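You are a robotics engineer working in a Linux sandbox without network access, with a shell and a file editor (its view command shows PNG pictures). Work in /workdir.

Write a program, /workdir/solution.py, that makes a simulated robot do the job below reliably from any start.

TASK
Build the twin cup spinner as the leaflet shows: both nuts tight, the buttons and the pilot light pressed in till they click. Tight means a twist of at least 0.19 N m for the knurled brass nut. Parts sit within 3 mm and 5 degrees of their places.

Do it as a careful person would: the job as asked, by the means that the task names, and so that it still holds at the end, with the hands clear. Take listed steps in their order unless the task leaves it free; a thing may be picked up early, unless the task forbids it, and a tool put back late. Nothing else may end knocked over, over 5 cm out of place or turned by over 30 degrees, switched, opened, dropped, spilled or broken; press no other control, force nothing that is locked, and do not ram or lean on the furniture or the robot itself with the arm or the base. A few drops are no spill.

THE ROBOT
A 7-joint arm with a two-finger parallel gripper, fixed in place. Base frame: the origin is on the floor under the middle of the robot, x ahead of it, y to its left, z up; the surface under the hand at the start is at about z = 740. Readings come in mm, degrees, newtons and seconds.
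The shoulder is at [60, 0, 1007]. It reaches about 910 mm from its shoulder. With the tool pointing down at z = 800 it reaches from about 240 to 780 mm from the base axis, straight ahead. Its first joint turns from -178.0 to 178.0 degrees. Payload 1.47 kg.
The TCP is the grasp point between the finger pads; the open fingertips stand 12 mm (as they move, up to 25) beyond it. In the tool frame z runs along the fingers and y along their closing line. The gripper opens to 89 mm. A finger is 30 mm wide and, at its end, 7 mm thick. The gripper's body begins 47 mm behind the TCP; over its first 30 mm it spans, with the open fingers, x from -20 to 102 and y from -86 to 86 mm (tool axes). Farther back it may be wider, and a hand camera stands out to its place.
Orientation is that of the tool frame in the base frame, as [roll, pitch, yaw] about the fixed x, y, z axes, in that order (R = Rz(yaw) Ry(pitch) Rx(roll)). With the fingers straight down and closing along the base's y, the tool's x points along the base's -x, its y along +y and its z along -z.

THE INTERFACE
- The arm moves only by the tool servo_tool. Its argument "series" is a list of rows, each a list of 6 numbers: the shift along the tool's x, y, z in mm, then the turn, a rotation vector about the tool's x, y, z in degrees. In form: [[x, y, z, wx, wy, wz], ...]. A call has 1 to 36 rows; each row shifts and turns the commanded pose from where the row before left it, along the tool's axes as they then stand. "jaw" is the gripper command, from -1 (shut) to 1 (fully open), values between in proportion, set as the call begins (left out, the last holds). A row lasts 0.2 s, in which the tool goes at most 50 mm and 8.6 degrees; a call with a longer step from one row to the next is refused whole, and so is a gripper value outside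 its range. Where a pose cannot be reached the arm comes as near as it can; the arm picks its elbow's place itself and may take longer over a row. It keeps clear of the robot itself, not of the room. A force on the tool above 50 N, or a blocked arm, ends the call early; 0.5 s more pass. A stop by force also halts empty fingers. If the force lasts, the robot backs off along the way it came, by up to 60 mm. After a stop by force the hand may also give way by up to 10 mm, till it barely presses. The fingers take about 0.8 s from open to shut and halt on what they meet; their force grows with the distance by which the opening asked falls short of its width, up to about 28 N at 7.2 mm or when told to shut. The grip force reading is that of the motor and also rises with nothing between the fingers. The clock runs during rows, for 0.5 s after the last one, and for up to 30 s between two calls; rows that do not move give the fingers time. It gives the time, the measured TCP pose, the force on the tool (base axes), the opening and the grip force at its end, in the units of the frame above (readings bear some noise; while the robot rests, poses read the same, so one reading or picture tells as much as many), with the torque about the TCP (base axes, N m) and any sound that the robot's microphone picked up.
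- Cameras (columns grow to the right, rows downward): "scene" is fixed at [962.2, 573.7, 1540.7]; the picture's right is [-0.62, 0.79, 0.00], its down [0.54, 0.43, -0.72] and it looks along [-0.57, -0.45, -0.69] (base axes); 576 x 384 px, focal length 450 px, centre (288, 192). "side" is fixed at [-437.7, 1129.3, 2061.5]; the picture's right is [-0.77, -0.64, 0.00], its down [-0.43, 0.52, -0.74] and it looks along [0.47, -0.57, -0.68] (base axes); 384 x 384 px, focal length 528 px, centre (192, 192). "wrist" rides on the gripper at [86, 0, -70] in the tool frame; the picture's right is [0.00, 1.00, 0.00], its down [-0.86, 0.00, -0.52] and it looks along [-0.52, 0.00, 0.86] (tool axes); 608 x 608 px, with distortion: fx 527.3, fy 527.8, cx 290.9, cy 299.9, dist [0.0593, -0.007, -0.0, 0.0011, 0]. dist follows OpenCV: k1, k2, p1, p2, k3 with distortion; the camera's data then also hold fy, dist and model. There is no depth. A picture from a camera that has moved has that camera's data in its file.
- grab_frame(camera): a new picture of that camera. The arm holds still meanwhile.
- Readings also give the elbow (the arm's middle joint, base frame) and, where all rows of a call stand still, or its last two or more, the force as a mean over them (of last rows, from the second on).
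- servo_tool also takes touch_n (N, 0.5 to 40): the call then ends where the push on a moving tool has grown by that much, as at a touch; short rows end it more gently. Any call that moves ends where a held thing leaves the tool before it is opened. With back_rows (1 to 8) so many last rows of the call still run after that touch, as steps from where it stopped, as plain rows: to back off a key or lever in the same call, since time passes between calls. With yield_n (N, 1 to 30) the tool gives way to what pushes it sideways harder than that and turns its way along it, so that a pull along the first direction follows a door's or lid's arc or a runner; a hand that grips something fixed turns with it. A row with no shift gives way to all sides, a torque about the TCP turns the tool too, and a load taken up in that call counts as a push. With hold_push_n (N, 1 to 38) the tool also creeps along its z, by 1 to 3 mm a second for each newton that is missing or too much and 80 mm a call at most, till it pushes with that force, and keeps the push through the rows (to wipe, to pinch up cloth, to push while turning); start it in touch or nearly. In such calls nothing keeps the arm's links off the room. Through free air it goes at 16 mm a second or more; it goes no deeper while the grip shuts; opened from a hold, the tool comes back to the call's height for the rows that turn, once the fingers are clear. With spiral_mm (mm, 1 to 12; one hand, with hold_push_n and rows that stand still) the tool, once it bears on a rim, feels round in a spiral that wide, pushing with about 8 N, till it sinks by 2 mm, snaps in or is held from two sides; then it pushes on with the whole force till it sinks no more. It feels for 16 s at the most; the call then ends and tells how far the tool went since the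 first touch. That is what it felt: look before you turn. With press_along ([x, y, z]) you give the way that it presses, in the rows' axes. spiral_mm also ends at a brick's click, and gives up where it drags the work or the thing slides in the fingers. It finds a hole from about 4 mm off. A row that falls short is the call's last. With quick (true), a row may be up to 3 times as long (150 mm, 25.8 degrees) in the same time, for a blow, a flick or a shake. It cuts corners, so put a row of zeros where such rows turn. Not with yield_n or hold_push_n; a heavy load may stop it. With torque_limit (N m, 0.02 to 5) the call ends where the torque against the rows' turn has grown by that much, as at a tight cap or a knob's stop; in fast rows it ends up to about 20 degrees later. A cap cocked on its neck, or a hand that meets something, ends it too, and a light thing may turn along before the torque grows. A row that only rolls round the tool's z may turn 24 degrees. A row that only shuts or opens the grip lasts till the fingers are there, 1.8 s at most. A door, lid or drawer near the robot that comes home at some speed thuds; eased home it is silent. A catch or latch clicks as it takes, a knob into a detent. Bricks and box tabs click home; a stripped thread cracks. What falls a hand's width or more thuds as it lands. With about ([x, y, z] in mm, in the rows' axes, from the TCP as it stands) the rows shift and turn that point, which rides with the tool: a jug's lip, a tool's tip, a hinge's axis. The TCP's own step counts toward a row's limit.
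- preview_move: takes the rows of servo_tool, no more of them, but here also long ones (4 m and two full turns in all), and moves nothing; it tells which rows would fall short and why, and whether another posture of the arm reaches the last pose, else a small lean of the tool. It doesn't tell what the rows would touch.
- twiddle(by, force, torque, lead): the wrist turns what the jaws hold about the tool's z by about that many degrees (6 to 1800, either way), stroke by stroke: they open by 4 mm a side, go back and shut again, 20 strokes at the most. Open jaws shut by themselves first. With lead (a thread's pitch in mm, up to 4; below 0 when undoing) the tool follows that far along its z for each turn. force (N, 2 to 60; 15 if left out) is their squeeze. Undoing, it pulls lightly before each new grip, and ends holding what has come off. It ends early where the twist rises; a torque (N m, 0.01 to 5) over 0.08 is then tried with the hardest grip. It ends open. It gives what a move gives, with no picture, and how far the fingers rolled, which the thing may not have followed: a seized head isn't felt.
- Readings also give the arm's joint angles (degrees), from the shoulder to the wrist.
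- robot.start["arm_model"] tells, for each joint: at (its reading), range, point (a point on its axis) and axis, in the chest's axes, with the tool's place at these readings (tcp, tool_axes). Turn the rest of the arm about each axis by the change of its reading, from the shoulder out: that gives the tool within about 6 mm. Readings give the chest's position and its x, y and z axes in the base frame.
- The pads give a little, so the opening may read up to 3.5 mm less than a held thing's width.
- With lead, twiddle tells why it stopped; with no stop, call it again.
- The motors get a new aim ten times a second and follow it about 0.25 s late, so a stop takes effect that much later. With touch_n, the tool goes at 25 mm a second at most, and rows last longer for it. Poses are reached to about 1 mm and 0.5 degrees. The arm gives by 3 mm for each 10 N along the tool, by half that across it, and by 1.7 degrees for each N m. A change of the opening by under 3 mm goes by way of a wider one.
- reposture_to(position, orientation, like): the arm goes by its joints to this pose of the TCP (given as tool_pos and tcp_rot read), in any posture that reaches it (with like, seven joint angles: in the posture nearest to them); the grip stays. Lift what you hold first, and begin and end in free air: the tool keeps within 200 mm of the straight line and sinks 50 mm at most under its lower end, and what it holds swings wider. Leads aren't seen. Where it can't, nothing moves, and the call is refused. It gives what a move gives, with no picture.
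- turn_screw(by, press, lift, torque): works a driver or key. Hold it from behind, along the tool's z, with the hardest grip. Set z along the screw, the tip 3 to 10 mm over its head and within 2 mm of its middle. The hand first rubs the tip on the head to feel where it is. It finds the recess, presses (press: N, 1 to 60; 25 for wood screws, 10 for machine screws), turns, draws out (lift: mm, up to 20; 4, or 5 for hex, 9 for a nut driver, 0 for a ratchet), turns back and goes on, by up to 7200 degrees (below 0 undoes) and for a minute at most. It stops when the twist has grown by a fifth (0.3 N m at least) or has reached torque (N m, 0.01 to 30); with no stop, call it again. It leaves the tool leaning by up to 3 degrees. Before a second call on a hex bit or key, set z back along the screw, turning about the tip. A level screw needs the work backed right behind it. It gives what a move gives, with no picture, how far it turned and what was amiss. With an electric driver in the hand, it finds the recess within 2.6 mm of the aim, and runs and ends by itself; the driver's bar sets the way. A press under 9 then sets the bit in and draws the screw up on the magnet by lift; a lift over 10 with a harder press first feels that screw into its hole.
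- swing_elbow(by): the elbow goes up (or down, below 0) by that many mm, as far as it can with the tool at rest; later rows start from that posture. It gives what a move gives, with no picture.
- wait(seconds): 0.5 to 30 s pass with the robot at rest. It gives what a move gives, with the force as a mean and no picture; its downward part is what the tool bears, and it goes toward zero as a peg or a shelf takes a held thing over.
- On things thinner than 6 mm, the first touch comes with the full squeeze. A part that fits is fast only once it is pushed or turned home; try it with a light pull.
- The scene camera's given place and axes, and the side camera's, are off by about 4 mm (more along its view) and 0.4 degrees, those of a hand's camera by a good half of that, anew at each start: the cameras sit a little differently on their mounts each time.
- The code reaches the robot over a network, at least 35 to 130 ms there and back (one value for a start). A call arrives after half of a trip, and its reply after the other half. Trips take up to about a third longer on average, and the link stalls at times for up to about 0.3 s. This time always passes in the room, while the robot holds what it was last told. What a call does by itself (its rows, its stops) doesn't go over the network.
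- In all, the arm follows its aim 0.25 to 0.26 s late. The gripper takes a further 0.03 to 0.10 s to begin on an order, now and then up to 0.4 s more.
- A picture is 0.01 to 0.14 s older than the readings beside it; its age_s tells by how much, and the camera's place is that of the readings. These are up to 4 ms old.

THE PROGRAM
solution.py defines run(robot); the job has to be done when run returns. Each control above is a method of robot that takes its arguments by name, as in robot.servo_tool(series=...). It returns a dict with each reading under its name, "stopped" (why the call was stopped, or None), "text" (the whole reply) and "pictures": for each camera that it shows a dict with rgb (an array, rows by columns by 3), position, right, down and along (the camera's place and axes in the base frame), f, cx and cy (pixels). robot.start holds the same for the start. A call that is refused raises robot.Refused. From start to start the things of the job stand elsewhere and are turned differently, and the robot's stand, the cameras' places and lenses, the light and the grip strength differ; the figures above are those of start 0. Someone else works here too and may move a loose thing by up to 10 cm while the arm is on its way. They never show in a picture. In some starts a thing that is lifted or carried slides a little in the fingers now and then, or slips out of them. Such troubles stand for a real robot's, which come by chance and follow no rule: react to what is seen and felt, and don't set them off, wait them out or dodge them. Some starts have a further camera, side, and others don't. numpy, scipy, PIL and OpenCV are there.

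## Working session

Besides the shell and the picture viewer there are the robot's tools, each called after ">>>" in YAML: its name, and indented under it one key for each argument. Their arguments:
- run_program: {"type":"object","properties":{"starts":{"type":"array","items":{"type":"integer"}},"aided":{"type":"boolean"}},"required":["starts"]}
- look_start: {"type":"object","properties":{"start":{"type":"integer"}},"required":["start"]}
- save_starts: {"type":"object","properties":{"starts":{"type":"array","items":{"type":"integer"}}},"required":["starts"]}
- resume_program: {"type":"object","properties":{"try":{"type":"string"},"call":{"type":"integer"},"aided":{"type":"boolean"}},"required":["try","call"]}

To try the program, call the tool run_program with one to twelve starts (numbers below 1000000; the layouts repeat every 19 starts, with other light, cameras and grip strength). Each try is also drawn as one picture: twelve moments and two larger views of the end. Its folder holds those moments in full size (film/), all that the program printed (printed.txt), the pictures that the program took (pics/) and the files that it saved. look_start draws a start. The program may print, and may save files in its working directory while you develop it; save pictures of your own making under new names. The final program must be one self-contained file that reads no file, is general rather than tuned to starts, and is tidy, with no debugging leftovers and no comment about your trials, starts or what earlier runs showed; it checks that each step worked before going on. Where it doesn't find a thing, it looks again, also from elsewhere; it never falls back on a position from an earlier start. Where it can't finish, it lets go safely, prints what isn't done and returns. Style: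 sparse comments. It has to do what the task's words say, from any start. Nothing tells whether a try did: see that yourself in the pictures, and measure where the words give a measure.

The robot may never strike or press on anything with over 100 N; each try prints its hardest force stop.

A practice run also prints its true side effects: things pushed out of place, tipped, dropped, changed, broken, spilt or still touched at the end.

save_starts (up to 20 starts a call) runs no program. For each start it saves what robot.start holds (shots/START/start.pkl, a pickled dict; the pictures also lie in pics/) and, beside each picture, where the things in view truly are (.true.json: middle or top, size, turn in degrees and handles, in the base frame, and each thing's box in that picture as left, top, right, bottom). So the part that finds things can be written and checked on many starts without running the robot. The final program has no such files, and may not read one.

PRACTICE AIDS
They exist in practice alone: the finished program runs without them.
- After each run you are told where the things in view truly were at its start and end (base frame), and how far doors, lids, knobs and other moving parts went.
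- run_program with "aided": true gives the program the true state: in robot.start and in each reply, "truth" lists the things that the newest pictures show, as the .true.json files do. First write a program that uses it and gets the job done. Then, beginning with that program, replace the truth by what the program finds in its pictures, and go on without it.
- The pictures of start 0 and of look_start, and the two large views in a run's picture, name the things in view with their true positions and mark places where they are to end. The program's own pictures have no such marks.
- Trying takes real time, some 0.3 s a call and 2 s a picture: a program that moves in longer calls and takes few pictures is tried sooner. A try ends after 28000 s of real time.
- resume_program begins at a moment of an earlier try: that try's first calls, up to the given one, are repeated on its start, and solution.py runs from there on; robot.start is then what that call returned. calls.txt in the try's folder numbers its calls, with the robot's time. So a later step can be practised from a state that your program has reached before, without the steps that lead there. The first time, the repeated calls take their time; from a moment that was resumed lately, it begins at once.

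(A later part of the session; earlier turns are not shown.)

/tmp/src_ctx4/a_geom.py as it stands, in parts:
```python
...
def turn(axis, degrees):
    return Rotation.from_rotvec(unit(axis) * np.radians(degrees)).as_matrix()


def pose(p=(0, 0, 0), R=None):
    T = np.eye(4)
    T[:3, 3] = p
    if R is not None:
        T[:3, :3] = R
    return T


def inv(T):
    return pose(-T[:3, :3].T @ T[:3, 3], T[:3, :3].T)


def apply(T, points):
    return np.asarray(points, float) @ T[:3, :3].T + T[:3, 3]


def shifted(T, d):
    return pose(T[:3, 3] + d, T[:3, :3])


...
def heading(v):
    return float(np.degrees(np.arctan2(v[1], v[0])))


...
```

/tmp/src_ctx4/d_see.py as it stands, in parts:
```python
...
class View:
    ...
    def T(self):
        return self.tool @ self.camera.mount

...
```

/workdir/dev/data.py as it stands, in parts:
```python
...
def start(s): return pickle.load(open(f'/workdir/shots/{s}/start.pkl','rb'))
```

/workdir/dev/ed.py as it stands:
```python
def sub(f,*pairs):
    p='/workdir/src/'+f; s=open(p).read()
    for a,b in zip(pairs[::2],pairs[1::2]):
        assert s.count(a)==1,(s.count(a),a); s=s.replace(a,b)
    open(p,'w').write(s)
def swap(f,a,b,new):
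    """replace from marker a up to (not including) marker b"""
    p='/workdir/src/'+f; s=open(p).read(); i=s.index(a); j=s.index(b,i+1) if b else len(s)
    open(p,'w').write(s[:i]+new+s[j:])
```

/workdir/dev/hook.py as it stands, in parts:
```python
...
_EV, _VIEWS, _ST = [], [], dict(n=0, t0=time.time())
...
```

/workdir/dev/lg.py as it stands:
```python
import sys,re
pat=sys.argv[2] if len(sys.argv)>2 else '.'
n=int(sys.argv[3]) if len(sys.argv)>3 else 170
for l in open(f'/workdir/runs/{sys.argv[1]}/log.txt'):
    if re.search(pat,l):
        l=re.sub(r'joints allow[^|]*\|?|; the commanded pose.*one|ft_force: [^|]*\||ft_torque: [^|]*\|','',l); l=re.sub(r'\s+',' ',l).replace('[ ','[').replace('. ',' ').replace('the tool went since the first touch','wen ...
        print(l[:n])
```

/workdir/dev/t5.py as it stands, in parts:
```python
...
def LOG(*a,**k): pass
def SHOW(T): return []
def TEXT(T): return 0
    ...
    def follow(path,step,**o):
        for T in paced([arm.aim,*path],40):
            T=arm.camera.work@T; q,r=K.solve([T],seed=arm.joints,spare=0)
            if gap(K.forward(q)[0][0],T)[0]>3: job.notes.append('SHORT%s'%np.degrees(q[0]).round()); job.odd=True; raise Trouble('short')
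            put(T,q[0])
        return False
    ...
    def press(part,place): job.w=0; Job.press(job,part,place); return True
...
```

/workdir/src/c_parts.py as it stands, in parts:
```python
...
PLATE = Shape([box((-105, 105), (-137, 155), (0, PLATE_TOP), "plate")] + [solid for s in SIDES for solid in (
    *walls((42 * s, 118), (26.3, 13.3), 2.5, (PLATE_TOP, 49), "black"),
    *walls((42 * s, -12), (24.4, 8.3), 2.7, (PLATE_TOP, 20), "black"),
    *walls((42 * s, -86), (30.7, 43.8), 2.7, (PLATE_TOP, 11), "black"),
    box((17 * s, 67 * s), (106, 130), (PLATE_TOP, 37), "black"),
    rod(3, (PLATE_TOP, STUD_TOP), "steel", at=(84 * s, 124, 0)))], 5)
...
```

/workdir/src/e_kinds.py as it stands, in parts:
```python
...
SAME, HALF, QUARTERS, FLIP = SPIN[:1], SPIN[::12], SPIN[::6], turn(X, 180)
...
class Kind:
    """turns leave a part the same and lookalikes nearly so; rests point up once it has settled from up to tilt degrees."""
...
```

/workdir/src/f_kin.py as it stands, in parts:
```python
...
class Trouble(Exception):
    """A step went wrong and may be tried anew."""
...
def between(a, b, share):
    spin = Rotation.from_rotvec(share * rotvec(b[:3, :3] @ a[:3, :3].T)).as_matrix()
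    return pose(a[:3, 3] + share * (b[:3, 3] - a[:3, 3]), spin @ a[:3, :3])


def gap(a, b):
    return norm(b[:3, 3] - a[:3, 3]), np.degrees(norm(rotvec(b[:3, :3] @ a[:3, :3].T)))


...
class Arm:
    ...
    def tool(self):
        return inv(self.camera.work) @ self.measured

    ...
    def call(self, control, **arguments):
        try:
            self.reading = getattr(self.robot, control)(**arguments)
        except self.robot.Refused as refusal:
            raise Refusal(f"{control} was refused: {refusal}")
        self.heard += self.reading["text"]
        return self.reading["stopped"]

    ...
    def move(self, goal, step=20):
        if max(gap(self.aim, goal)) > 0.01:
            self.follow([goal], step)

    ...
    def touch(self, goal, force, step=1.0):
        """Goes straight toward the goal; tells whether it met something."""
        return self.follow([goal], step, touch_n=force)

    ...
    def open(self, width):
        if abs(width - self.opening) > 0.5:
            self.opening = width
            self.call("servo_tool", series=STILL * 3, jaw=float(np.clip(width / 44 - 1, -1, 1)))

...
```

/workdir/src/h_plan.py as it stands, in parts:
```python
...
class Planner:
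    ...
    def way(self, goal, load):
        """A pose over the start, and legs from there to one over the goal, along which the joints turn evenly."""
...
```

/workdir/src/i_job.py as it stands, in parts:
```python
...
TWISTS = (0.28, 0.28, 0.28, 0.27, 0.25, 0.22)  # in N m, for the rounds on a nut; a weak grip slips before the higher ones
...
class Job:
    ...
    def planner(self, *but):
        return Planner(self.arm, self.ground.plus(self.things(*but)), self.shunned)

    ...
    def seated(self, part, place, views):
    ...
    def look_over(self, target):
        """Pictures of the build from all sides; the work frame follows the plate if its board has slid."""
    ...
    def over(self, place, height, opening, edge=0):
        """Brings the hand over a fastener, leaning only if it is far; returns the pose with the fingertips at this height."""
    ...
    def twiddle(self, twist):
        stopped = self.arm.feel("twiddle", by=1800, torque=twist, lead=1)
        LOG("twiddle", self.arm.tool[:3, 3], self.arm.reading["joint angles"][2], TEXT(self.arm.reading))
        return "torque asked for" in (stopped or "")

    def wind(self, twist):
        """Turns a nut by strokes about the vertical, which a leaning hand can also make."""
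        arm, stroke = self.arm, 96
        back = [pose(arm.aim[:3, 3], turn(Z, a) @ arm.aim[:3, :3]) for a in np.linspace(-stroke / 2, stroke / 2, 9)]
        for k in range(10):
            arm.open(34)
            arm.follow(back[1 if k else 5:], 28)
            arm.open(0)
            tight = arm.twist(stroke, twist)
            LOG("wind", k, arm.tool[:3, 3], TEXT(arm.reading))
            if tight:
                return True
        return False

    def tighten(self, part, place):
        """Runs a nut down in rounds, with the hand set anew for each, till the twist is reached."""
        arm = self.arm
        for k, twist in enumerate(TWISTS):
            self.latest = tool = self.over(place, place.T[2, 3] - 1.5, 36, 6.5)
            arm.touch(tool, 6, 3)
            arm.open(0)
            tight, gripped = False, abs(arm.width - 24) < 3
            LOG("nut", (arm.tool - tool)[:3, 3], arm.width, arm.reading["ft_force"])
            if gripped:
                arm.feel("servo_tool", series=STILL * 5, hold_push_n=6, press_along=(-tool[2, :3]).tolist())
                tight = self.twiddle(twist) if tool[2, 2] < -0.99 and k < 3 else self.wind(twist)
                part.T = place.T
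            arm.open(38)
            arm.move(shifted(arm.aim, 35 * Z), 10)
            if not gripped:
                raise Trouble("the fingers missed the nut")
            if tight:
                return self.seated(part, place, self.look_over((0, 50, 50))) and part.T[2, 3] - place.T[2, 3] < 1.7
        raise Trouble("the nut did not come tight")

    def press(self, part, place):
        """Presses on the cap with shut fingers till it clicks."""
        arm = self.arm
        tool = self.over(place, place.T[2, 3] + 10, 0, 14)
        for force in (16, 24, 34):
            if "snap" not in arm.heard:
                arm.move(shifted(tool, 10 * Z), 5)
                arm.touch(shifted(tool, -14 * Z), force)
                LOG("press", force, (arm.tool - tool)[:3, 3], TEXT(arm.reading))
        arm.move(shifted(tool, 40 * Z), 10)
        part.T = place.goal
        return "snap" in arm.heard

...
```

```bash
cd /workdir && export OMP_NUM_THREADS=1 OPENBLAS_NUM_THREADS=1 && python3 - <<'E'
exec(open('dev/ed.py').read())
swap('i_job.py','    def wind(self','    def press(self','''    def wind(self, twist):
        """Turns a nut by strokes about the vertical, which a leaning hand can also make, till two in a row stall."""
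        arm, middle, stalls = self.arm, self.arm.aim, 0
        for _ in range(12):
            back = np.linspace(heading((arm.aim @ inv(middle))[:3, 0]), 48, 9)
            arm.open(34)
            arm.follow([pose(middle[:3, 3], turn(Z, a) @ middle[:3, :3]) for a in back], 28)
            arm.open(0)
            stalls = stalls + 1 if arm.twist(96, twist) else 0
            LOG("wind", _, arm.tool[:3, 3], TEXT(arm.reading))
            if stalls == 2:
                return True
        return False

    def tighten(self, part, place):
        """Runs a nut down in rounds, with the hand set anew for each, till the twist is reached."""
        arm, seat, height = self.arm, place.T[2, 3], part.T[2, 3]
        for k, twist in enumerate(TWISTS):
            self.latest = tool = self.over(place, max(seat, height - 2 - 2.5 * k), 36, 6.5)
            arm.touch(tool, 6, 3)
            arm.open(0)
            LOG("nut", (arm.tool - tool)[:3, 3], arm.width, arm.reading["ft_force"])
            if abs(arm.width - 24) > 3:
                raise Trouble("the fingers missed the nut")
            tight = self.twiddle(twist) if tool[2, 2] < -0.99 and k < 3 else self.wind(twist)
            part.T = place.T
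            arm.open(38)
            arm.move(shifted(arm.aim, 35 * Z), 10)
            if tight:
                return self.seated(part, place, self.look_over((0, 50, 50))) and part.T[2, 3] < seat + 0.8
        raise Trouble("the nut did not come tight")

''')
E
cat > dev/drop.py <<'E'

# ---- dev: let go of one part of each kind on the way
import random
_RNG, _DROPPED, _travel, _b2 = random.Random(), set(), Job.travel, Job.build
def _t(self, goal, planner=None):
    arm = self.arm
    if self.held and self.held.kind.name not in _DROPPED and _RNG.random() < (0.35 if self.held.kind is hood else 0.6):
        _DROPPED.add(self.held.kind.name)
        first, legs = self.planner().way(goal, [apply(self.grasp, self.held.kind.shape.cloud[::2])])
        u = _RNG.uniform(-0.8, 0.8)
        arm.move(between(arm.aim, first, min(1, max(0.01, 1 + u / 0.6))), 35)
        if u > 0.05: arm.follow(legs.reshape(-1, 4, 4)[:1 + int(u * 24 * len(legs))], 30)
        LOG('DROP', self.held.kind.name, SHOW(arm.tool @ self.grasp))
        try: arm.open(min(88, arm.width + 5))
        finally: arm.call('wait', seconds=0.5); arm.open(0)
        raise Trouble('dropped')
    return _travel(self, goal, planner)
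Job.travel = _t
def _b3(self, place):
    if 'seeded' not in _ST: _ST['seeded'] = _RNG.seed(str(self.arm.robot.start['tool_pos']) + str(self.arm.robot.start['ft_force']))
    if place.tries > 9 or _ST.get('lost', 0) > 1:
        LOG('SKIPPED', place.kind.name); _ST['lost'] = 0
        place.part = min((p for p in self.loose if p.kind is place.kind), key=lambda p: 1e4 if p.T is None else gap(p.T, place.T)[0]); place.kind = Kind('skipped', PLATE, SAME, [Z], [])
        for p in self.places:
            if p.host is place: p.host = None; p.tries = 9
        return
    try: return _b2(self, place)
    except Trouble as e:
        _ST['lost'] = _ST.get('lost', 0) + 1 if 'not found' in str(e) or 'no way to take' in str(e) else 0
        raise
Job.build = _b3
print = lambda *a: LOG('PRINT', *a)
E
python3 dev/t5.py 14 | cut -c1-200; python3 dev/lg.py 014_start1 'spot drip' 150; python3 build.py dev extra=dev/drop.py
```

```text
14
   motor [ 94 422  26] tilt 0: motor(-170,485 w46+18 c0 lean 30>30 up 0) motor(-160,365 w46+18 c0 lean 15>15 up 0) motor(F w46+18 c16 lean 15>15 up 0) 3s
   nut [-137   55    7] tilt 0: nut(-70,245 w25+18 c5 lean 0>0 up 0) nut(F w25+18 c5 lean 15>15 up 0) WIND WIND 4s
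[64|158s] spot drip pan [((0.71), [-114.0, -452.0, 4.0]), ((0.69), [-204.0, -177.0, 7.0])] 
[945|2584s] spot drip pan [((0.3), [-19.0, -246.0, 20.0]), ((0.19), [-18.0, -240.0, 37.0])] 
[1005|2632s] spot drip pan [((0.45), [-19.0, -251.0, 18.0]), ((0.08), [-24.0, -260.0, 40.0])] 
1977 lines
```

>>> run_program:
  starts: [33,30,21,31,34,37,19,28]
  aided: true

```text
start 33: the program ran to its end; ended at 2565 s after 1606 calls; force stops 0; side effects: none; picture: runs/015_start33/film.png
truly, at the start (base frame, mm): motor hood middle [373.0, 631.0, 801.0], turned 137.0 degrees; gear motor middle [292.0, 818.0, 778.0], turned 63.0 degrees; spacer tube middle [198.0, 665.0, 799.0], turned -45.0 degrees; roller post middle [396.0, 354.0, 775.0], turned -45.0 degrees; roller middle [622.0, 276.0, 766.0], turned -119.0 degrees; roller middle [665.0, 233.0, 766.0], turned -119.0 degrees; drip pan middle [561.0, 202.0, 760.0], turned 39.0 degrees; orange foam arm middle [792.0, 318.0, 782.0], turned 135.0 degrees; gear motor middle [147.0, 760.0, 766.0], turned 119.0 degrees; spacer tube middle [240.0, 622.0, 799.0], turned -45.0 degrees; roller post middle [445.0, 304.0, 775.0], turned -45.0 degrees; roller middle [707.0, 191.0, 766.0], turned -119.0 degrees; roller middle [750.0, 148.0, 766.0], turned -119.0 degrees; drip pan middle [618.0, 106.0, 760.0], turned -156.0 degrees; orange foam arm middle [735.0, 262.0, 782.0], turned 135.0 degrees; knurled brass nut middle [203.0, 582.0, 759.0], turned -33.0 degrees
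truly, at the end (base frame, mm): motor hood middle [436.0, 541.0, 807.0], turned -45.0 degrees; gear motor middle [419.0, 498.0, 814.0], turned -45.0 degrees; spacer tube middle [219.0, 534.0, 759.0], turned -47.0 degrees; roller post middle [503.0, 415.0, 781.0], turned -45.0 degrees; roller middle [569.0, 483.0, 799.0], turned 45.0 degrees; roller middle [553.0, 466.0, 799.0], turned 45.0 degrees; drip pan middle [614.0, 421.0, 766.0], turned -45.0 degrees; orange foam arm middle [565.0, 471.0, 815.0], turned 135.0 degrees; gear motor middle [478.0, 558.0, 814.0], turned -45.0 degrees; spacer tube middle [240.0, 622.0, 799.0], turned -45.0 degrees; roller post middle [561.0, 474.0, 781.0], turned -45.0 degrees; roller middle [510.0, 423.0, 799.0], turned 45.0 degrees; roller middle [495.0, 406.0, 799.0], turned 45.0 degrees; drip pan middle [555.0, 362.0, 766.0], turned -45.0 degrees; orange foam arm middle [505.0, 412.0, 815.0], turned -135.0 degrees; knurled brass nut middle [203.0, 582.0, 759.0], turned -33.0 degrees

start 30: the program ran to its end; ended at 3495 s after 1952 calls; force stops 0; side effects: none; picture: runs/015_start30/film.png
truly, at the start (base frame, mm): motor hood middle [270.0, 649.0, 801.0], turned -45.0 degrees; gear motor middle [180.0, 826.0, 778.0], turned 57.0 degrees; spacer tube middle [92.0, 700.0, 799.0], turned -45.0 degrees; roller post middle [290.0, 389.0, 775.0], turned -45.0 degrees; roller middle [516.0, 311.0, 766.0], turned -122.0 degrees; roller middle [559.0, 269.0, 766.0], turned -122.0 degrees; drip pan middle [665.0, 92.0, 755.0], turned -32.0 degrees; orange foam arm middle [686.0, 354.0, 782.0], turned 135.0 degrees; gear motor middle [23.0, 732.0, 766.0], turned 6.0 degrees; spacer tube middle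 [134.0, 658.0, 799.0], turned -45.0 degrees; roller post middle [339.0, 339.0, 775.0], turned -45.0 degrees; roller middle [601.0, 226.0, 766.0], turned -122.0 degrees; roller middle [643.0, 184.0, 766.0], turned -122.0 degrees; drip pan middle [567.0, 79.0, 760.0], turned -41.0 degrees; orange foam arm middle [629.0, 297.0, 782.0], turned 135.0 degrees; knurled brass nut middle [315.0, 805.0, 749.0], turned -19.0 degrees
truly, at the end (base frame, mm): motor hood middle [329.0, 574.0, 807.0], turned -44.0 degrees; gear motor middle [371.0, 590.0, 814.0], turned -44.0 degrees; spacer tube middle [270.0, 513.0, 805.0], turned 151.0 degrees; roller post middle [455.0, 507.0, 781.0], turned 136.0 degrees; roller middle [464.0, 515.0, 799.0], turned -136.0 degrees; roller middle [447.0, 499.0, 799.0], turned 46.0 degrees; drip pan middle [449.0, 397.0, 766.0], turned -44.0 degrees; orange foam arm middle [686.0, 354.0, 782.0], turned 135.0 degrees; gear motor middle [312.0, 530.0, 814.0], turned -44.0 degrees; spacer tube middle [387.0, 633.0, 805.0], turned -78.0 degrees; roller post middle [397.0, 448.0, 781.0], turned -44.0 degrees; roller middle [390.0, 440.0, 799.0], turned -57.0 degrees; roller middle [404.0, 456.0, 799.0], turned 46.0 degrees; drip pan middle [508.0, 457.0, 766.0], turned -44.0 degrees; orange foam arm middle [458.0, 505.0, 815.0], turned 137.0 degrees; knurled brass nut middle [387.0, 633.0, 863.0], turned -5.0 degrees

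start 21: the program ran to its end; ended at 2355 s after 1258 calls; force stops 0; side effects: none; picture: runs/015_start21/film.png
truly, at the start (base frame, mm): motor hood middle [305.0, 472.0, 801.0], turned -45.0 degrees; gear motor middle [298.0, 629.0, 778.0], turned -45.0 degrees; spacer tube middle [127.0, 523.0, 799.0], turned -45.0 degrees; roller post middle [325.0, 212.0, 775.0], turned -45.0 degrees; roller middle [552.0, 134.0, 766.0], turned -122.0 degrees; roller middle [594.0, 92.0, 766.0], turned -122.0 degrees; drip pan middle [565.0, -67.0, 760.0], turned -60.0 degrees; orange foam arm middle [721.0, 177.0, 782.0], turned 135.0 degrees; gear motor middle [154.0, 665.0, 771.0], turned -142.0 degrees; spacer tube middle [170.0, 481.0, 799.0], turned -45.0 degrees; roller post middle [375.0, 163.0, 775.0], turned -45.0 degrees; roller middle [636.0, 49.0, 766.0], turned -122.0 degrees; roller middle [679.0, 7.0, 766.0], turned -122.0 degrees; drip pan middle [672.0, -101.0, 754.0], turned -134.0 degrees; orange foam arm middle [665.0, 120.0, 782.0], turned 135.0 degrees; knurled brass nut middle [77.0, 528.0, 759.0], turned 89.0 degrees
truly, at the end (base frame, mm): motor hood middle [365.0, 400.0, 807.0], turned -45.0 degrees; gear motor middle [348.0, 357.0, 814.0], turned -45.0 degrees; spacer tube middle [306.0, 339.0, 805.0], turned -90.0 degrees; roller post middle [491.0, 332.0, 781.0], turned -45.0 degrees; roller middle [499.0, 340.0, 799.0], turned -135.0 degrees; roller middle [483.0, 324.0, 799.0], turned 46.0 degrees; drip pan middle [543.0, 281.0, 766.0], turned -45.0 degrees; orange foam arm middle [435.0, 270.0, 815.0], turned 135.0 degrees; gear motor middle [407.0, 416.0, 814.0], turned -45.0 degrees; spacer tube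 middle [424.0, 458.0, 805.0], turned -72.0 degrees; roller post middle [431.0, 273.0, 781.0], turned -45.0 degrees; roller middle [440.0, 281.0, 799.0], turned 46.0 degrees; roller middle [424.0, 265.0, 799.0], turned 72.0 degrees; drip pan middle [484.0, 221.0, 766.0], turned 135.0 degrees; orange foam arm middle [495.0, 329.0, 815.0], turned 45.0 degrees; knurled brass nut middle [424.0, 458.0, 863.0], turned 26.0 degrees

start 31: the program ran to its end; ended at 2583 s after 1410 calls; force stops 0; side effects: none; picture: runs/015_start31/film.png
truly, at the start (base frame, mm): motor hood middle [368.0, 565.0, 801.0], turned 137.0 degrees; gear motor middle [177.0, 542.0, 778.0], turned 142.0 degrees; spacer tube middle [198.0, 594.0, 799.0], turned -45.0 degrees; roller post middle [396.0, 283.0, 775.0], turned -45.0 degrees; roller middle [622.0, 205.0, 766.0], turned -116.0 degrees; roller middle [665.0, 163.0, 766.0], turned -116.0 degrees; drip pan middle [550.0, 115.0, 760.0], turned -36.0 degrees; orange foam arm middle [792.0, 247.0, 782.0], turned 135.0 degrees; gear motor middle [141.0, 643.0, 766.0], turned -141.0 degrees; spacer tube middle [240.0, 552.0, 799.0], turned -45.0 degrees; roller post middle [445.0, 233.0, 775.0], turned -45.0 degrees; roller middle [707.0, 120.0, 766.0], turned -116.0 degrees; roller middle [750.0, 78.0, 766.0], turned -116.0 degrees; drip pan middle [684.0, -10.0, 760.0], turned 138.0 degrees; orange foam arm middle [735.0, 191.0, 782.0], turned 135.0 degrees; knurled brass nut middle [417.0, 724.0, 747.0], turned 171.0 degrees
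truly, at the end (base frame, mm): motor hood middle [404.0, 648.0, 778.0], turned -123.0 degrees; gear motor middle [478.0, 486.0, 814.0], turned -45.0 degrees; spacer tube middle [376.0, 410.0, 805.0], turned -68.0 degrees; roller post middle [562.0, 403.0, 781.0], turned -45.0 degrees; roller middle [570.0, 411.0, 799.0], turned 46.0 degrees; roller middle [553.0, 395.0, 799.0], turned -136.0 degrees; drip pan middle [613.0, 351.0, 766.0], turned -44.0 degrees; orange foam arm middle [506.0, 340.0, 815.0], turned 136.0 degrees; gear motor middle [419.0, 428.0, 814.0], turned -45.0 degrees; spacer tube middle [495.0, 529.0, 805.0], turned -64.0 degrees; roller post middle [502.0, 344.0, 781.0], turned -45.0 degrees; roller middle [510.0, 352.0, 799.0], turned -145.0 degrees; roller middle [494.0, 336.0, 799.0], turned -137.0 degrees; drip pan middle [554.0, 291.0, 766.0], turned 136.0 degrees; orange foam arm middle [565.0, 400.0, 815.0], turned 136.0 degrees; knurled brass nut middle [396.0, 827.0, 747.0], turned 35.0 degrees
solution.py:1806: UserWarning: Gimbal lock detected. Setting third angle to zero since it is not possible to uniquely determine all angles.
  views = self.inspect(part)

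start 34: the program ran to its end; ended at 2764 s after 1481 calls; force stops 0; side effects: none; picture: runs/015_start34/film.png
truly, at the start (base frame, mm): motor hood middle [305.0, 543.0, 801.0], turned -45.0 degrees; gear motor middle [333.0, 745.0, 766.0], turned -63.0 degrees; spacer tube middle [127.0, 594.0, 799.0], turned -45.0 degrees; roller post middle [325.0, 283.0, 775.0], turned -45.0 degrees; roller middle [552.0, 205.0, 766.0], turned -125.0 degrees; roller middle [594.0, 163.0, 766.0], turned -125.0 degrees; drip pan middle [487.0, 101.0, 760.0], turned 164.0 degrees; orange foam arm middle [721.0, 247.0, 782.0], turned 135.0 degrees; gear motor middle [117.0, 696.0, 766.0], turned -41.0 degrees; spacer tube middle [170.0, 552.0, 799.0], turned -45.0 degrees; roller post middle [375.0, 233.0, 775.0], turned -45.0 degrees; roller middle [636.0, 120.0, 766.0], turned -125.0 degrees; roller middle [679.0, 78.0, 766.0], turned -125.0 degrees; drip pan middle [631.0, -11.0, 760.0], turned 136.0 degrees; orange foam arm middle [665.0, 191.0, 782.0], turned 135.0 degrees; knurled brass nut middle [214.0, 753.0, 749.0], turned 71.0 degrees
truly, at the end (base frame, mm): motor hood middle [365.0, 470.0, 807.0], turned -45.0 degrees; gear motor middle [510.0, 886.0, 773.0], turned 55.0 degrees; spacer tube middle [127.0, 594.0, 799.0], turned -45.0 degrees; roller post middle [431.0, 344.0, 781.0], turned -45.0 degrees; roller middle [500.0, 411.0, 799.0], turned 46.0 degrees; roller middle [483.0, 395.0, 799.0], turned 46.0 degrees; drip pan middle [543.0, 351.0, 766.0], turned -45.0 degrees; orange foam arm middle [721.0, 247.0, 782.0], turned 135.0 degrees; gear motor middle [407.0, 487.0, 814.0], turned -45.0 degrees; spacer tube middle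 [272.0, 678.0, 759.0], turned -135.0 degrees; roller post middle [491.0, 403.0, 781.0], turned -45.0 degrees; roller middle [439.0, 352.0, 799.0], turned -57.0 degrees; roller middle [424.0, 336.0, 799.0], turned -77.0 degrees; drip pan middle [484.0, 292.0, 766.0], turned 135.0 degrees; orange foam arm middle [494.0, 400.0, 815.0], turned 135.0 degrees; knurled brass nut middle [306.0, 410.0, 862.0], turned 151.0 degrees
solution.py:1806: UserWarning: Gimbal lock detected. Setting third angle to zero since it is not possible to uniquely determine all angles.
  views = self.inspect(part)

start 37: the program ran to its end; ended at 2665 s after 1407 calls; force stops 0; side effects: none; picture: runs/015_start37/film.png
truly, at the start (base frame, mm): motor hood middle [500.0, 168.0, 801.0], turned -90.0 degrees; gear motor middle [399.0, 433.0, 766.0], turned 126.0 degrees; spacer tube middle [410.0, 330.0, 799.0], turned -90.0 degrees; roller post middle [330.0, -30.0, 775.0], turned -90.0 degrees; roller middle [435.0, -245.0, 766.0], turned -167.0 degrees; roller middle [435.0, -305.0, 766.0], turned -167.0 degrees; drip pan middle [303.0, -240.0, 760.0], turned -89.0 degrees; orange foam arm middle [585.0, -335.0, 782.0], turned 90.0 degrees; gear motor middle [574.0, 302.0, 778.0], turned -83.0 degrees; spacer tube middle [410.0, 270.0, 799.0], turned -90.0 degrees; roller post middle [330.0, -100.0, 775.0], turned -90.0 degrees; roller middle [435.0, -365.0, 766.0], turned -167.0 degrees; roller middle [435.0, -425.0, 766.0], turned -167.0 degrees; drip pan middle [308.0, -479.0, 758.0], turned -6.0 degrees; orange foam arm middle [505.0, -335.0, 782.0], turned 90.0 degrees; knurled brass nut middle [274.0, 105.0, 747.0], turned -144.0 degrees
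truly, at the end (base frame, mm): motor hood middle [490.0, 74.0, 807.0], turned -90.0 degrees; gear motor middle [532.0, 57.0, 814.0], turned -90.0 degrees; spacer tube middle [410.0, 330.0, 799.0], turned -90.0 degrees; roller post middle [533.0, -62.0, 781.0], turned 90.0 degrees; roller middle [544.0, -62.0, 799.0], turned 177.0 degrees; roller middle [521.0, -61.0, 799.0], turned 0.0 degrees; drip pan middle [532.0, -135.0, 766.0], turned -90.0 degrees; orange foam arm middle [449.0, -65.0, 815.0], turned 89.0 degrees; gear motor middle [448.0, 57.0, 814.0], turned -90.0 degrees; spacer tube middle [410.0, 270.0, 799.0], turned -96.0 degrees; roller post middle [449.0, -62.0, 781.0], turned -90.0 degrees; roller middle [460.0, -62.0, 799.0], turned 50.0 degrees; roller middle [437.0, -63.0, 799.0], turned 179.0 degrees; drip pan middle [449.0, -136.0, 766.0], turned 90.0 degrees; orange foam arm middle [533.0, -66.0, 815.0], turned 91.0 degrees; knurled brass nut middle [406.0, 74.0, 862.0], turned -136.0 degrees

start 19: the program ran to its end; ended at 2630 s after 1486 calls; force stops 0; side effects: none; picture: runs/015_start19/film.png
truly, at the start (base frame, mm): motor hood middle [547.0, 498.0, 798.0], turned -21.0 degrees; gear motor middle [338.0, 518.0, 766.0], turned -179.0 degrees; spacer tube middle [410.0, 430.0, 799.0], turned -90.0 degrees; roller post middle [330.0, 70.0, 775.0], turned -90.0 degrees; roller middle [435.0, -145.0, 766.0], turned -154.0 degrees; roller middle [435.0, -205.0, 766.0], turned -154.0 degrees; drip pan middle [301.0, -182.0, 760.0], turned -1.0 degrees; orange foam arm middle [585.0, -235.0, 782.0], turned 90.0 degrees; gear motor middle [305.0, 435.0, 778.0], turned -66.0 degrees; spacer tube middle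 [410.0, 370.0, 799.0], turned -90.0 degrees; roller post middle [330.0, 0.0, 775.0], turned -90.0 degrees; roller middle [435.0, -265.0, 766.0], turned -154.0 degrees; roller middle [435.0, -325.0, 766.0], turned -154.0 degrees; drip pan middle [326.0, -346.0, 760.0], turned -54.0 degrees; orange foam arm middle [505.0, -235.0, 782.0], turned 90.0 degrees; knurled brass nut middle [647.0, 306.0, 747.0], turned 119.0 degrees
truly, at the end (base frame, mm): motor hood middle [491.0, 174.0, 807.0], turned -90.0 degrees; gear motor middle [448.0, 157.0, 814.0], turned -90.0 degrees; spacer tube middle [406.0, 173.0, 805.0], turned -134.0 degrees; roller post middle [532.0, 38.0, 781.0], turned 90.0 degrees; roller middle [543.0, 39.0, 799.0], turned 0.0 degrees; roller middle [520.0, 38.0, 799.0], turned 0.0 degrees; drip pan middle [533.0, -37.0, 766.0], turned 90.0 degrees; orange foam arm middle [448.0, 35.0, 815.0], turned 90.0 degrees; gear motor middle [532.0, 156.0, 814.0], turned -90.0 degrees; spacer tube middle [574.0, 174.0, 805.0], turned 22.0 degrees; roller post middle [448.0, 38.0, 781.0], turned -90.0 degrees; roller middle [460.0, 38.0, 799.0], turned 177.0 degrees; roller middle [437.0, 38.0, 799.0], turned 180.0 degrees; drip pan middle [449.0, -36.0, 766.0], turned -90.0 degrees; orange foam arm middle [532.0, 33.0, 815.0], turned 90.0 degrees; knurled brass nut middle [574.0, 174.0, 863.0], turned -28.0 degrees
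solution.py:1806: UserWarning: Gimbal lock detected. Setting third angle to zero since it is not possible to uniquely determine all angles.
  views = self.inspect(part)

start 28: the program ran to its end; ended at 3058 s after 1616 calls; force stops 0; side effects: none; picture: runs/015_start28/film.png
truly, at the start (base frame, mm): motor hood middle [235.0, 614.0, 801.0], turned -45.0 degrees; gear motor middle [-54.0, 692.0, 766.0], turned 172.0 degrees; spacer tube middle [57.0, 665.0, 799.0], turned -45.0 degrees; roller post middle [255.0, 354.0, 775.0], turned -45.0 degrees; roller middle [481.0, 276.0, 766.0], turned -120.0 degrees; roller middle [523.0, 233.0, 766.0], turned -120.0 degrees; drip pan middle [411.0, 176.0, 760.0], turned -126.0 degrees; orange foam arm middle [651.0, 318.0, 782.0], turned 135.0 degrees; gear motor middle [250.0, 749.0, 778.0], turned -19.0 degrees; spacer tube middle [99.0, 622.0, 799.0], turned -45.0 degrees; roller post middle [304.0, 304.0, 775.0], turned -45.0 degrees; roller middle [566.0, 191.0, 766.0], turned -120.0 degrees; roller middle [608.0, 148.0, 766.0], turned -120.0 degrees; drip pan middle [523.0, 113.0, 760.0], turned -45.0 degrees; orange foam arm middle [594.0, 262.0, 782.0], turned 135.0 degrees; knurled brass nut middle [-3.0, 560.0, 759.0], turned 6.0 degrees
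truly, at the end (base frame, mm): motor hood middle [294.0, 540.0, 807.0], turned -45.0 degrees; gear motor middle [146.0, 165.0, 69.0], turned 47.0 degrees; spacer tube middle [235.0, 481.0, 805.0], turned -18.0 degrees; roller post middle [420.0, 474.0, 781.0], turned -45.0 degrees; roller middle [428.0, 482.0, 799.0], turned 45.0 degrees; roller middle [413.0, 467.0, 799.0], turned 45.0 degrees; drip pan middle [473.0, 421.0, 766.0], turned 135.0 degrees; orange foam arm middle [651.0, 318.0, 782.0], turned 135.0 degrees; gear motor middle [494.0, 536.0, 771.0], turned 64.0 degrees; spacer tube middle [353.0, 600.0, 805.0], turned -18.0 degrees; roller post middle [361.0, 414.0, 781.0], turned -45.0 degrees; roller middle [369.0, 423.0, 799.0], turned -59.0 degrees; roller middle [353.0, 407.0, 799.0], turned -51.0 degrees; drip pan middle [413.0, 362.0, 766.0], turned 135.0 degrees; orange foam arm middle [594.0, 262.0, 782.0], turned 135.0 degrees; knurled brass nut middle [235.0, 481.0, 863.0], turned -31.0 degrees
```

```bash
cd /workdir && export OMP_NUM_THREADS=1 OPENBLAS_NUM_THREADS=1 && wc -l src/*.py && python3 dev/rep.py 015
```

```text
   88 src/a_geom.py
  156 src/b_shape.py
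   77 src/c_parts.py
  237 src/d_see.py
  168 src/e_kinds.py
  225 src/f_kin.py
  214 src/g_bench.py
  228 src/h_plan.py
  488 src/i_job.py
 1881 total
015_start19 [1486|2340s spiral thud < the held thing left the > b1.04 < dropped > b1.01 thud < the held thing left the > b1.00 thud < dropped > b1.04 < dropped > b1.01 T1060/7 T1060/7 T41/2! b1.03 z-0.11 | T1060/7 T1060/7 T164/4! b1.01 z0.02 | < dropped > b1.03 P16s < dropped > b1.00 P16s P16s < dropped > b1.00 < dropped > b1.00 < dropped > b0.99 < dropped > b1.00 b1.00
015_start21 [1258|2135s < dropped > b1.01 < dropped > b0.99 < dropped > b1.01 T1080/7 T1080/7 T250/4! b1.01 z-0.21 | T1050/7 T1050/7 T128/3! b1.01 z-0.22 | < dropped > b1.00 P16s P16s P16s < dropped > b1.01 < dropped > b1.00 b1.00
015_start28 [1616|3223s thud < stopped in row 2: the he> b1.01 < dropped > b1.01 < the arm fell short > < the fingers met somethin> < dropped > b1.00 thud < stopped in row 7: the he> b1.01 < a motor was not found > b1.01 thud < stopped in row 36: the h> b1.01 < a motor was not found > b1.00 < a motor was not found > b1.04 T1070/7 T1070/7 T47/2! b1.08 z-0.11 | T1060/7 T1060/7 T448/5! b1.06 z-0.18 | P16s spiral P16s < dropped > b1.03 spiral P16s < dropped > b1.03 < dropped > b1.05 b1.02
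015_start30 [1952|3073s < stopped in row 5: the he> b1.10 < the held thing left the > b1.01 spiral spiral spiral spiral spiral spiral spiral spiral spiral spiral spiral spiral < dropped > b1.93 spiral W9 W9 W10! W11! b1.04 z-0.18 | < stopped in row 3: the he> b1.13 < the nut met something on> b1.03 T1090/7 T1041/8! b1.01 z0.05 | thud < dropped > b1.01 P16s < dropped > b1.05 P16s P16s < dropped > b1.00 < the roller is not in the> b1.00 < dropped > b1.01 thud < dropped > b1.08 b1.02
015_start31 [1410|2368s < dropped > b1.02 spiral < dropped > b1.01 b1.01 < a hood was not found > b1.01 < a hood was not found > b1.00 < there is no way to take > b1.00 < dropped > b1.01 T1070/7 T1070/7 T890/7 W9 W5! W9 W0! W1! b1.03 z-0.22 | < there is no way to take > b1.03 < there is no way to take > b1.01 < dropped > b1.00 < dropped > b1.00 spiral spiral < dropped > b1.04 b1.03
015_start33 [1606|2667s thud < dropped > b1.01 thud < the held thing left the > b1.00 < dropped > b1.00 < there is no way to take > b1.00 < there is no way to take > b1.01 < there is no way to take > b1.01 < there is no way to take > b1.05 < dropped > b1.09 thud, thud < dropped > b1.01 < there is no way to take > b1.06 < there is no way to take > b1.00 < there is no way to take > b1.03 < there is no way to take > b1.09 P16s < the fingers met somethin> b1.00 thud < dropped > b1.05 P16s P16s < dropped > b1.01 < dropped > b1.00 < dropped > b1.00 < dropped > < the foam arm is not in t> b1.00 < the held thing left the > b1.02
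015_start34 [1481|2453s thud < dropped > b1.00 < there is no way to take > b1.01 < there is no way to take > b1.01 < dropped > b1.01 thud < stopped in row 3: the he> b1.00 < there is no way to take > b1.01 < there is no way to take > b1.01 < there is no way to take > b1.00 < there is no way to take > b1.00 thud < dropped > b1.00 < dropped > b1.03 T1070/7 T1070/7 T293/6! b1.01 z-0.7 | T1050/7 T1050/7 T705/10 W1! W2! b1.03 z-1.02 | P16s P16s < the fingers met somethin> b1.01 < stopped in row 8: the he> b1.00 < dropped > b1.01 P16s < dropped > b1.00 < dropped > b1.03 < dropped > b1.00 b1.02
015_start37 [1407|2468s < dropped > b1.00 < dropped > b1.00 < there is no way to take > b1.02 < there is no way to take > b1.02 < there is no way to take > b1.03 < there is no way to take > b1.01 < dropped > b1.00 < dropped > b1.02 T1060/7 T1060/7 T459/8 W0! W1! b1.02 z-0.8 | T1100/7 T1100/7 T155/3! b1.00 z-0.83 | P16s < the fingers missed the b> b1.00 P16s < dropped > b1.00 P16s < dropped > b1.02 spiral < dropped > b1.00 < dropped > b1.02 b1.04
{'placed motor': [3.92, 2.92, 0.33], 'placed spacer tube': [0.9, 0.26, 0.48], 'placed hood': [1.21, 0.23, 0.8], 'placed nut': [1.02, 0.63, 0.72], 'placed roller post': [1.05, 1.07, 0.73], 'audit roller post': [0.9, 1.61, 0.33], 'placed roller': [1.73, 0.93, 0.55], 'audit roller': [1.99, 2.73, 0.16], 'placed drip pan': [1.47, 1.11, 0.49], 'audit drip pan': [1.26, 1.7, 0.24], 'placed foam arm': [1.58, 0.82, 0.44], 'audit foam arm': [1.39, 0.7, 0.69]}
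```

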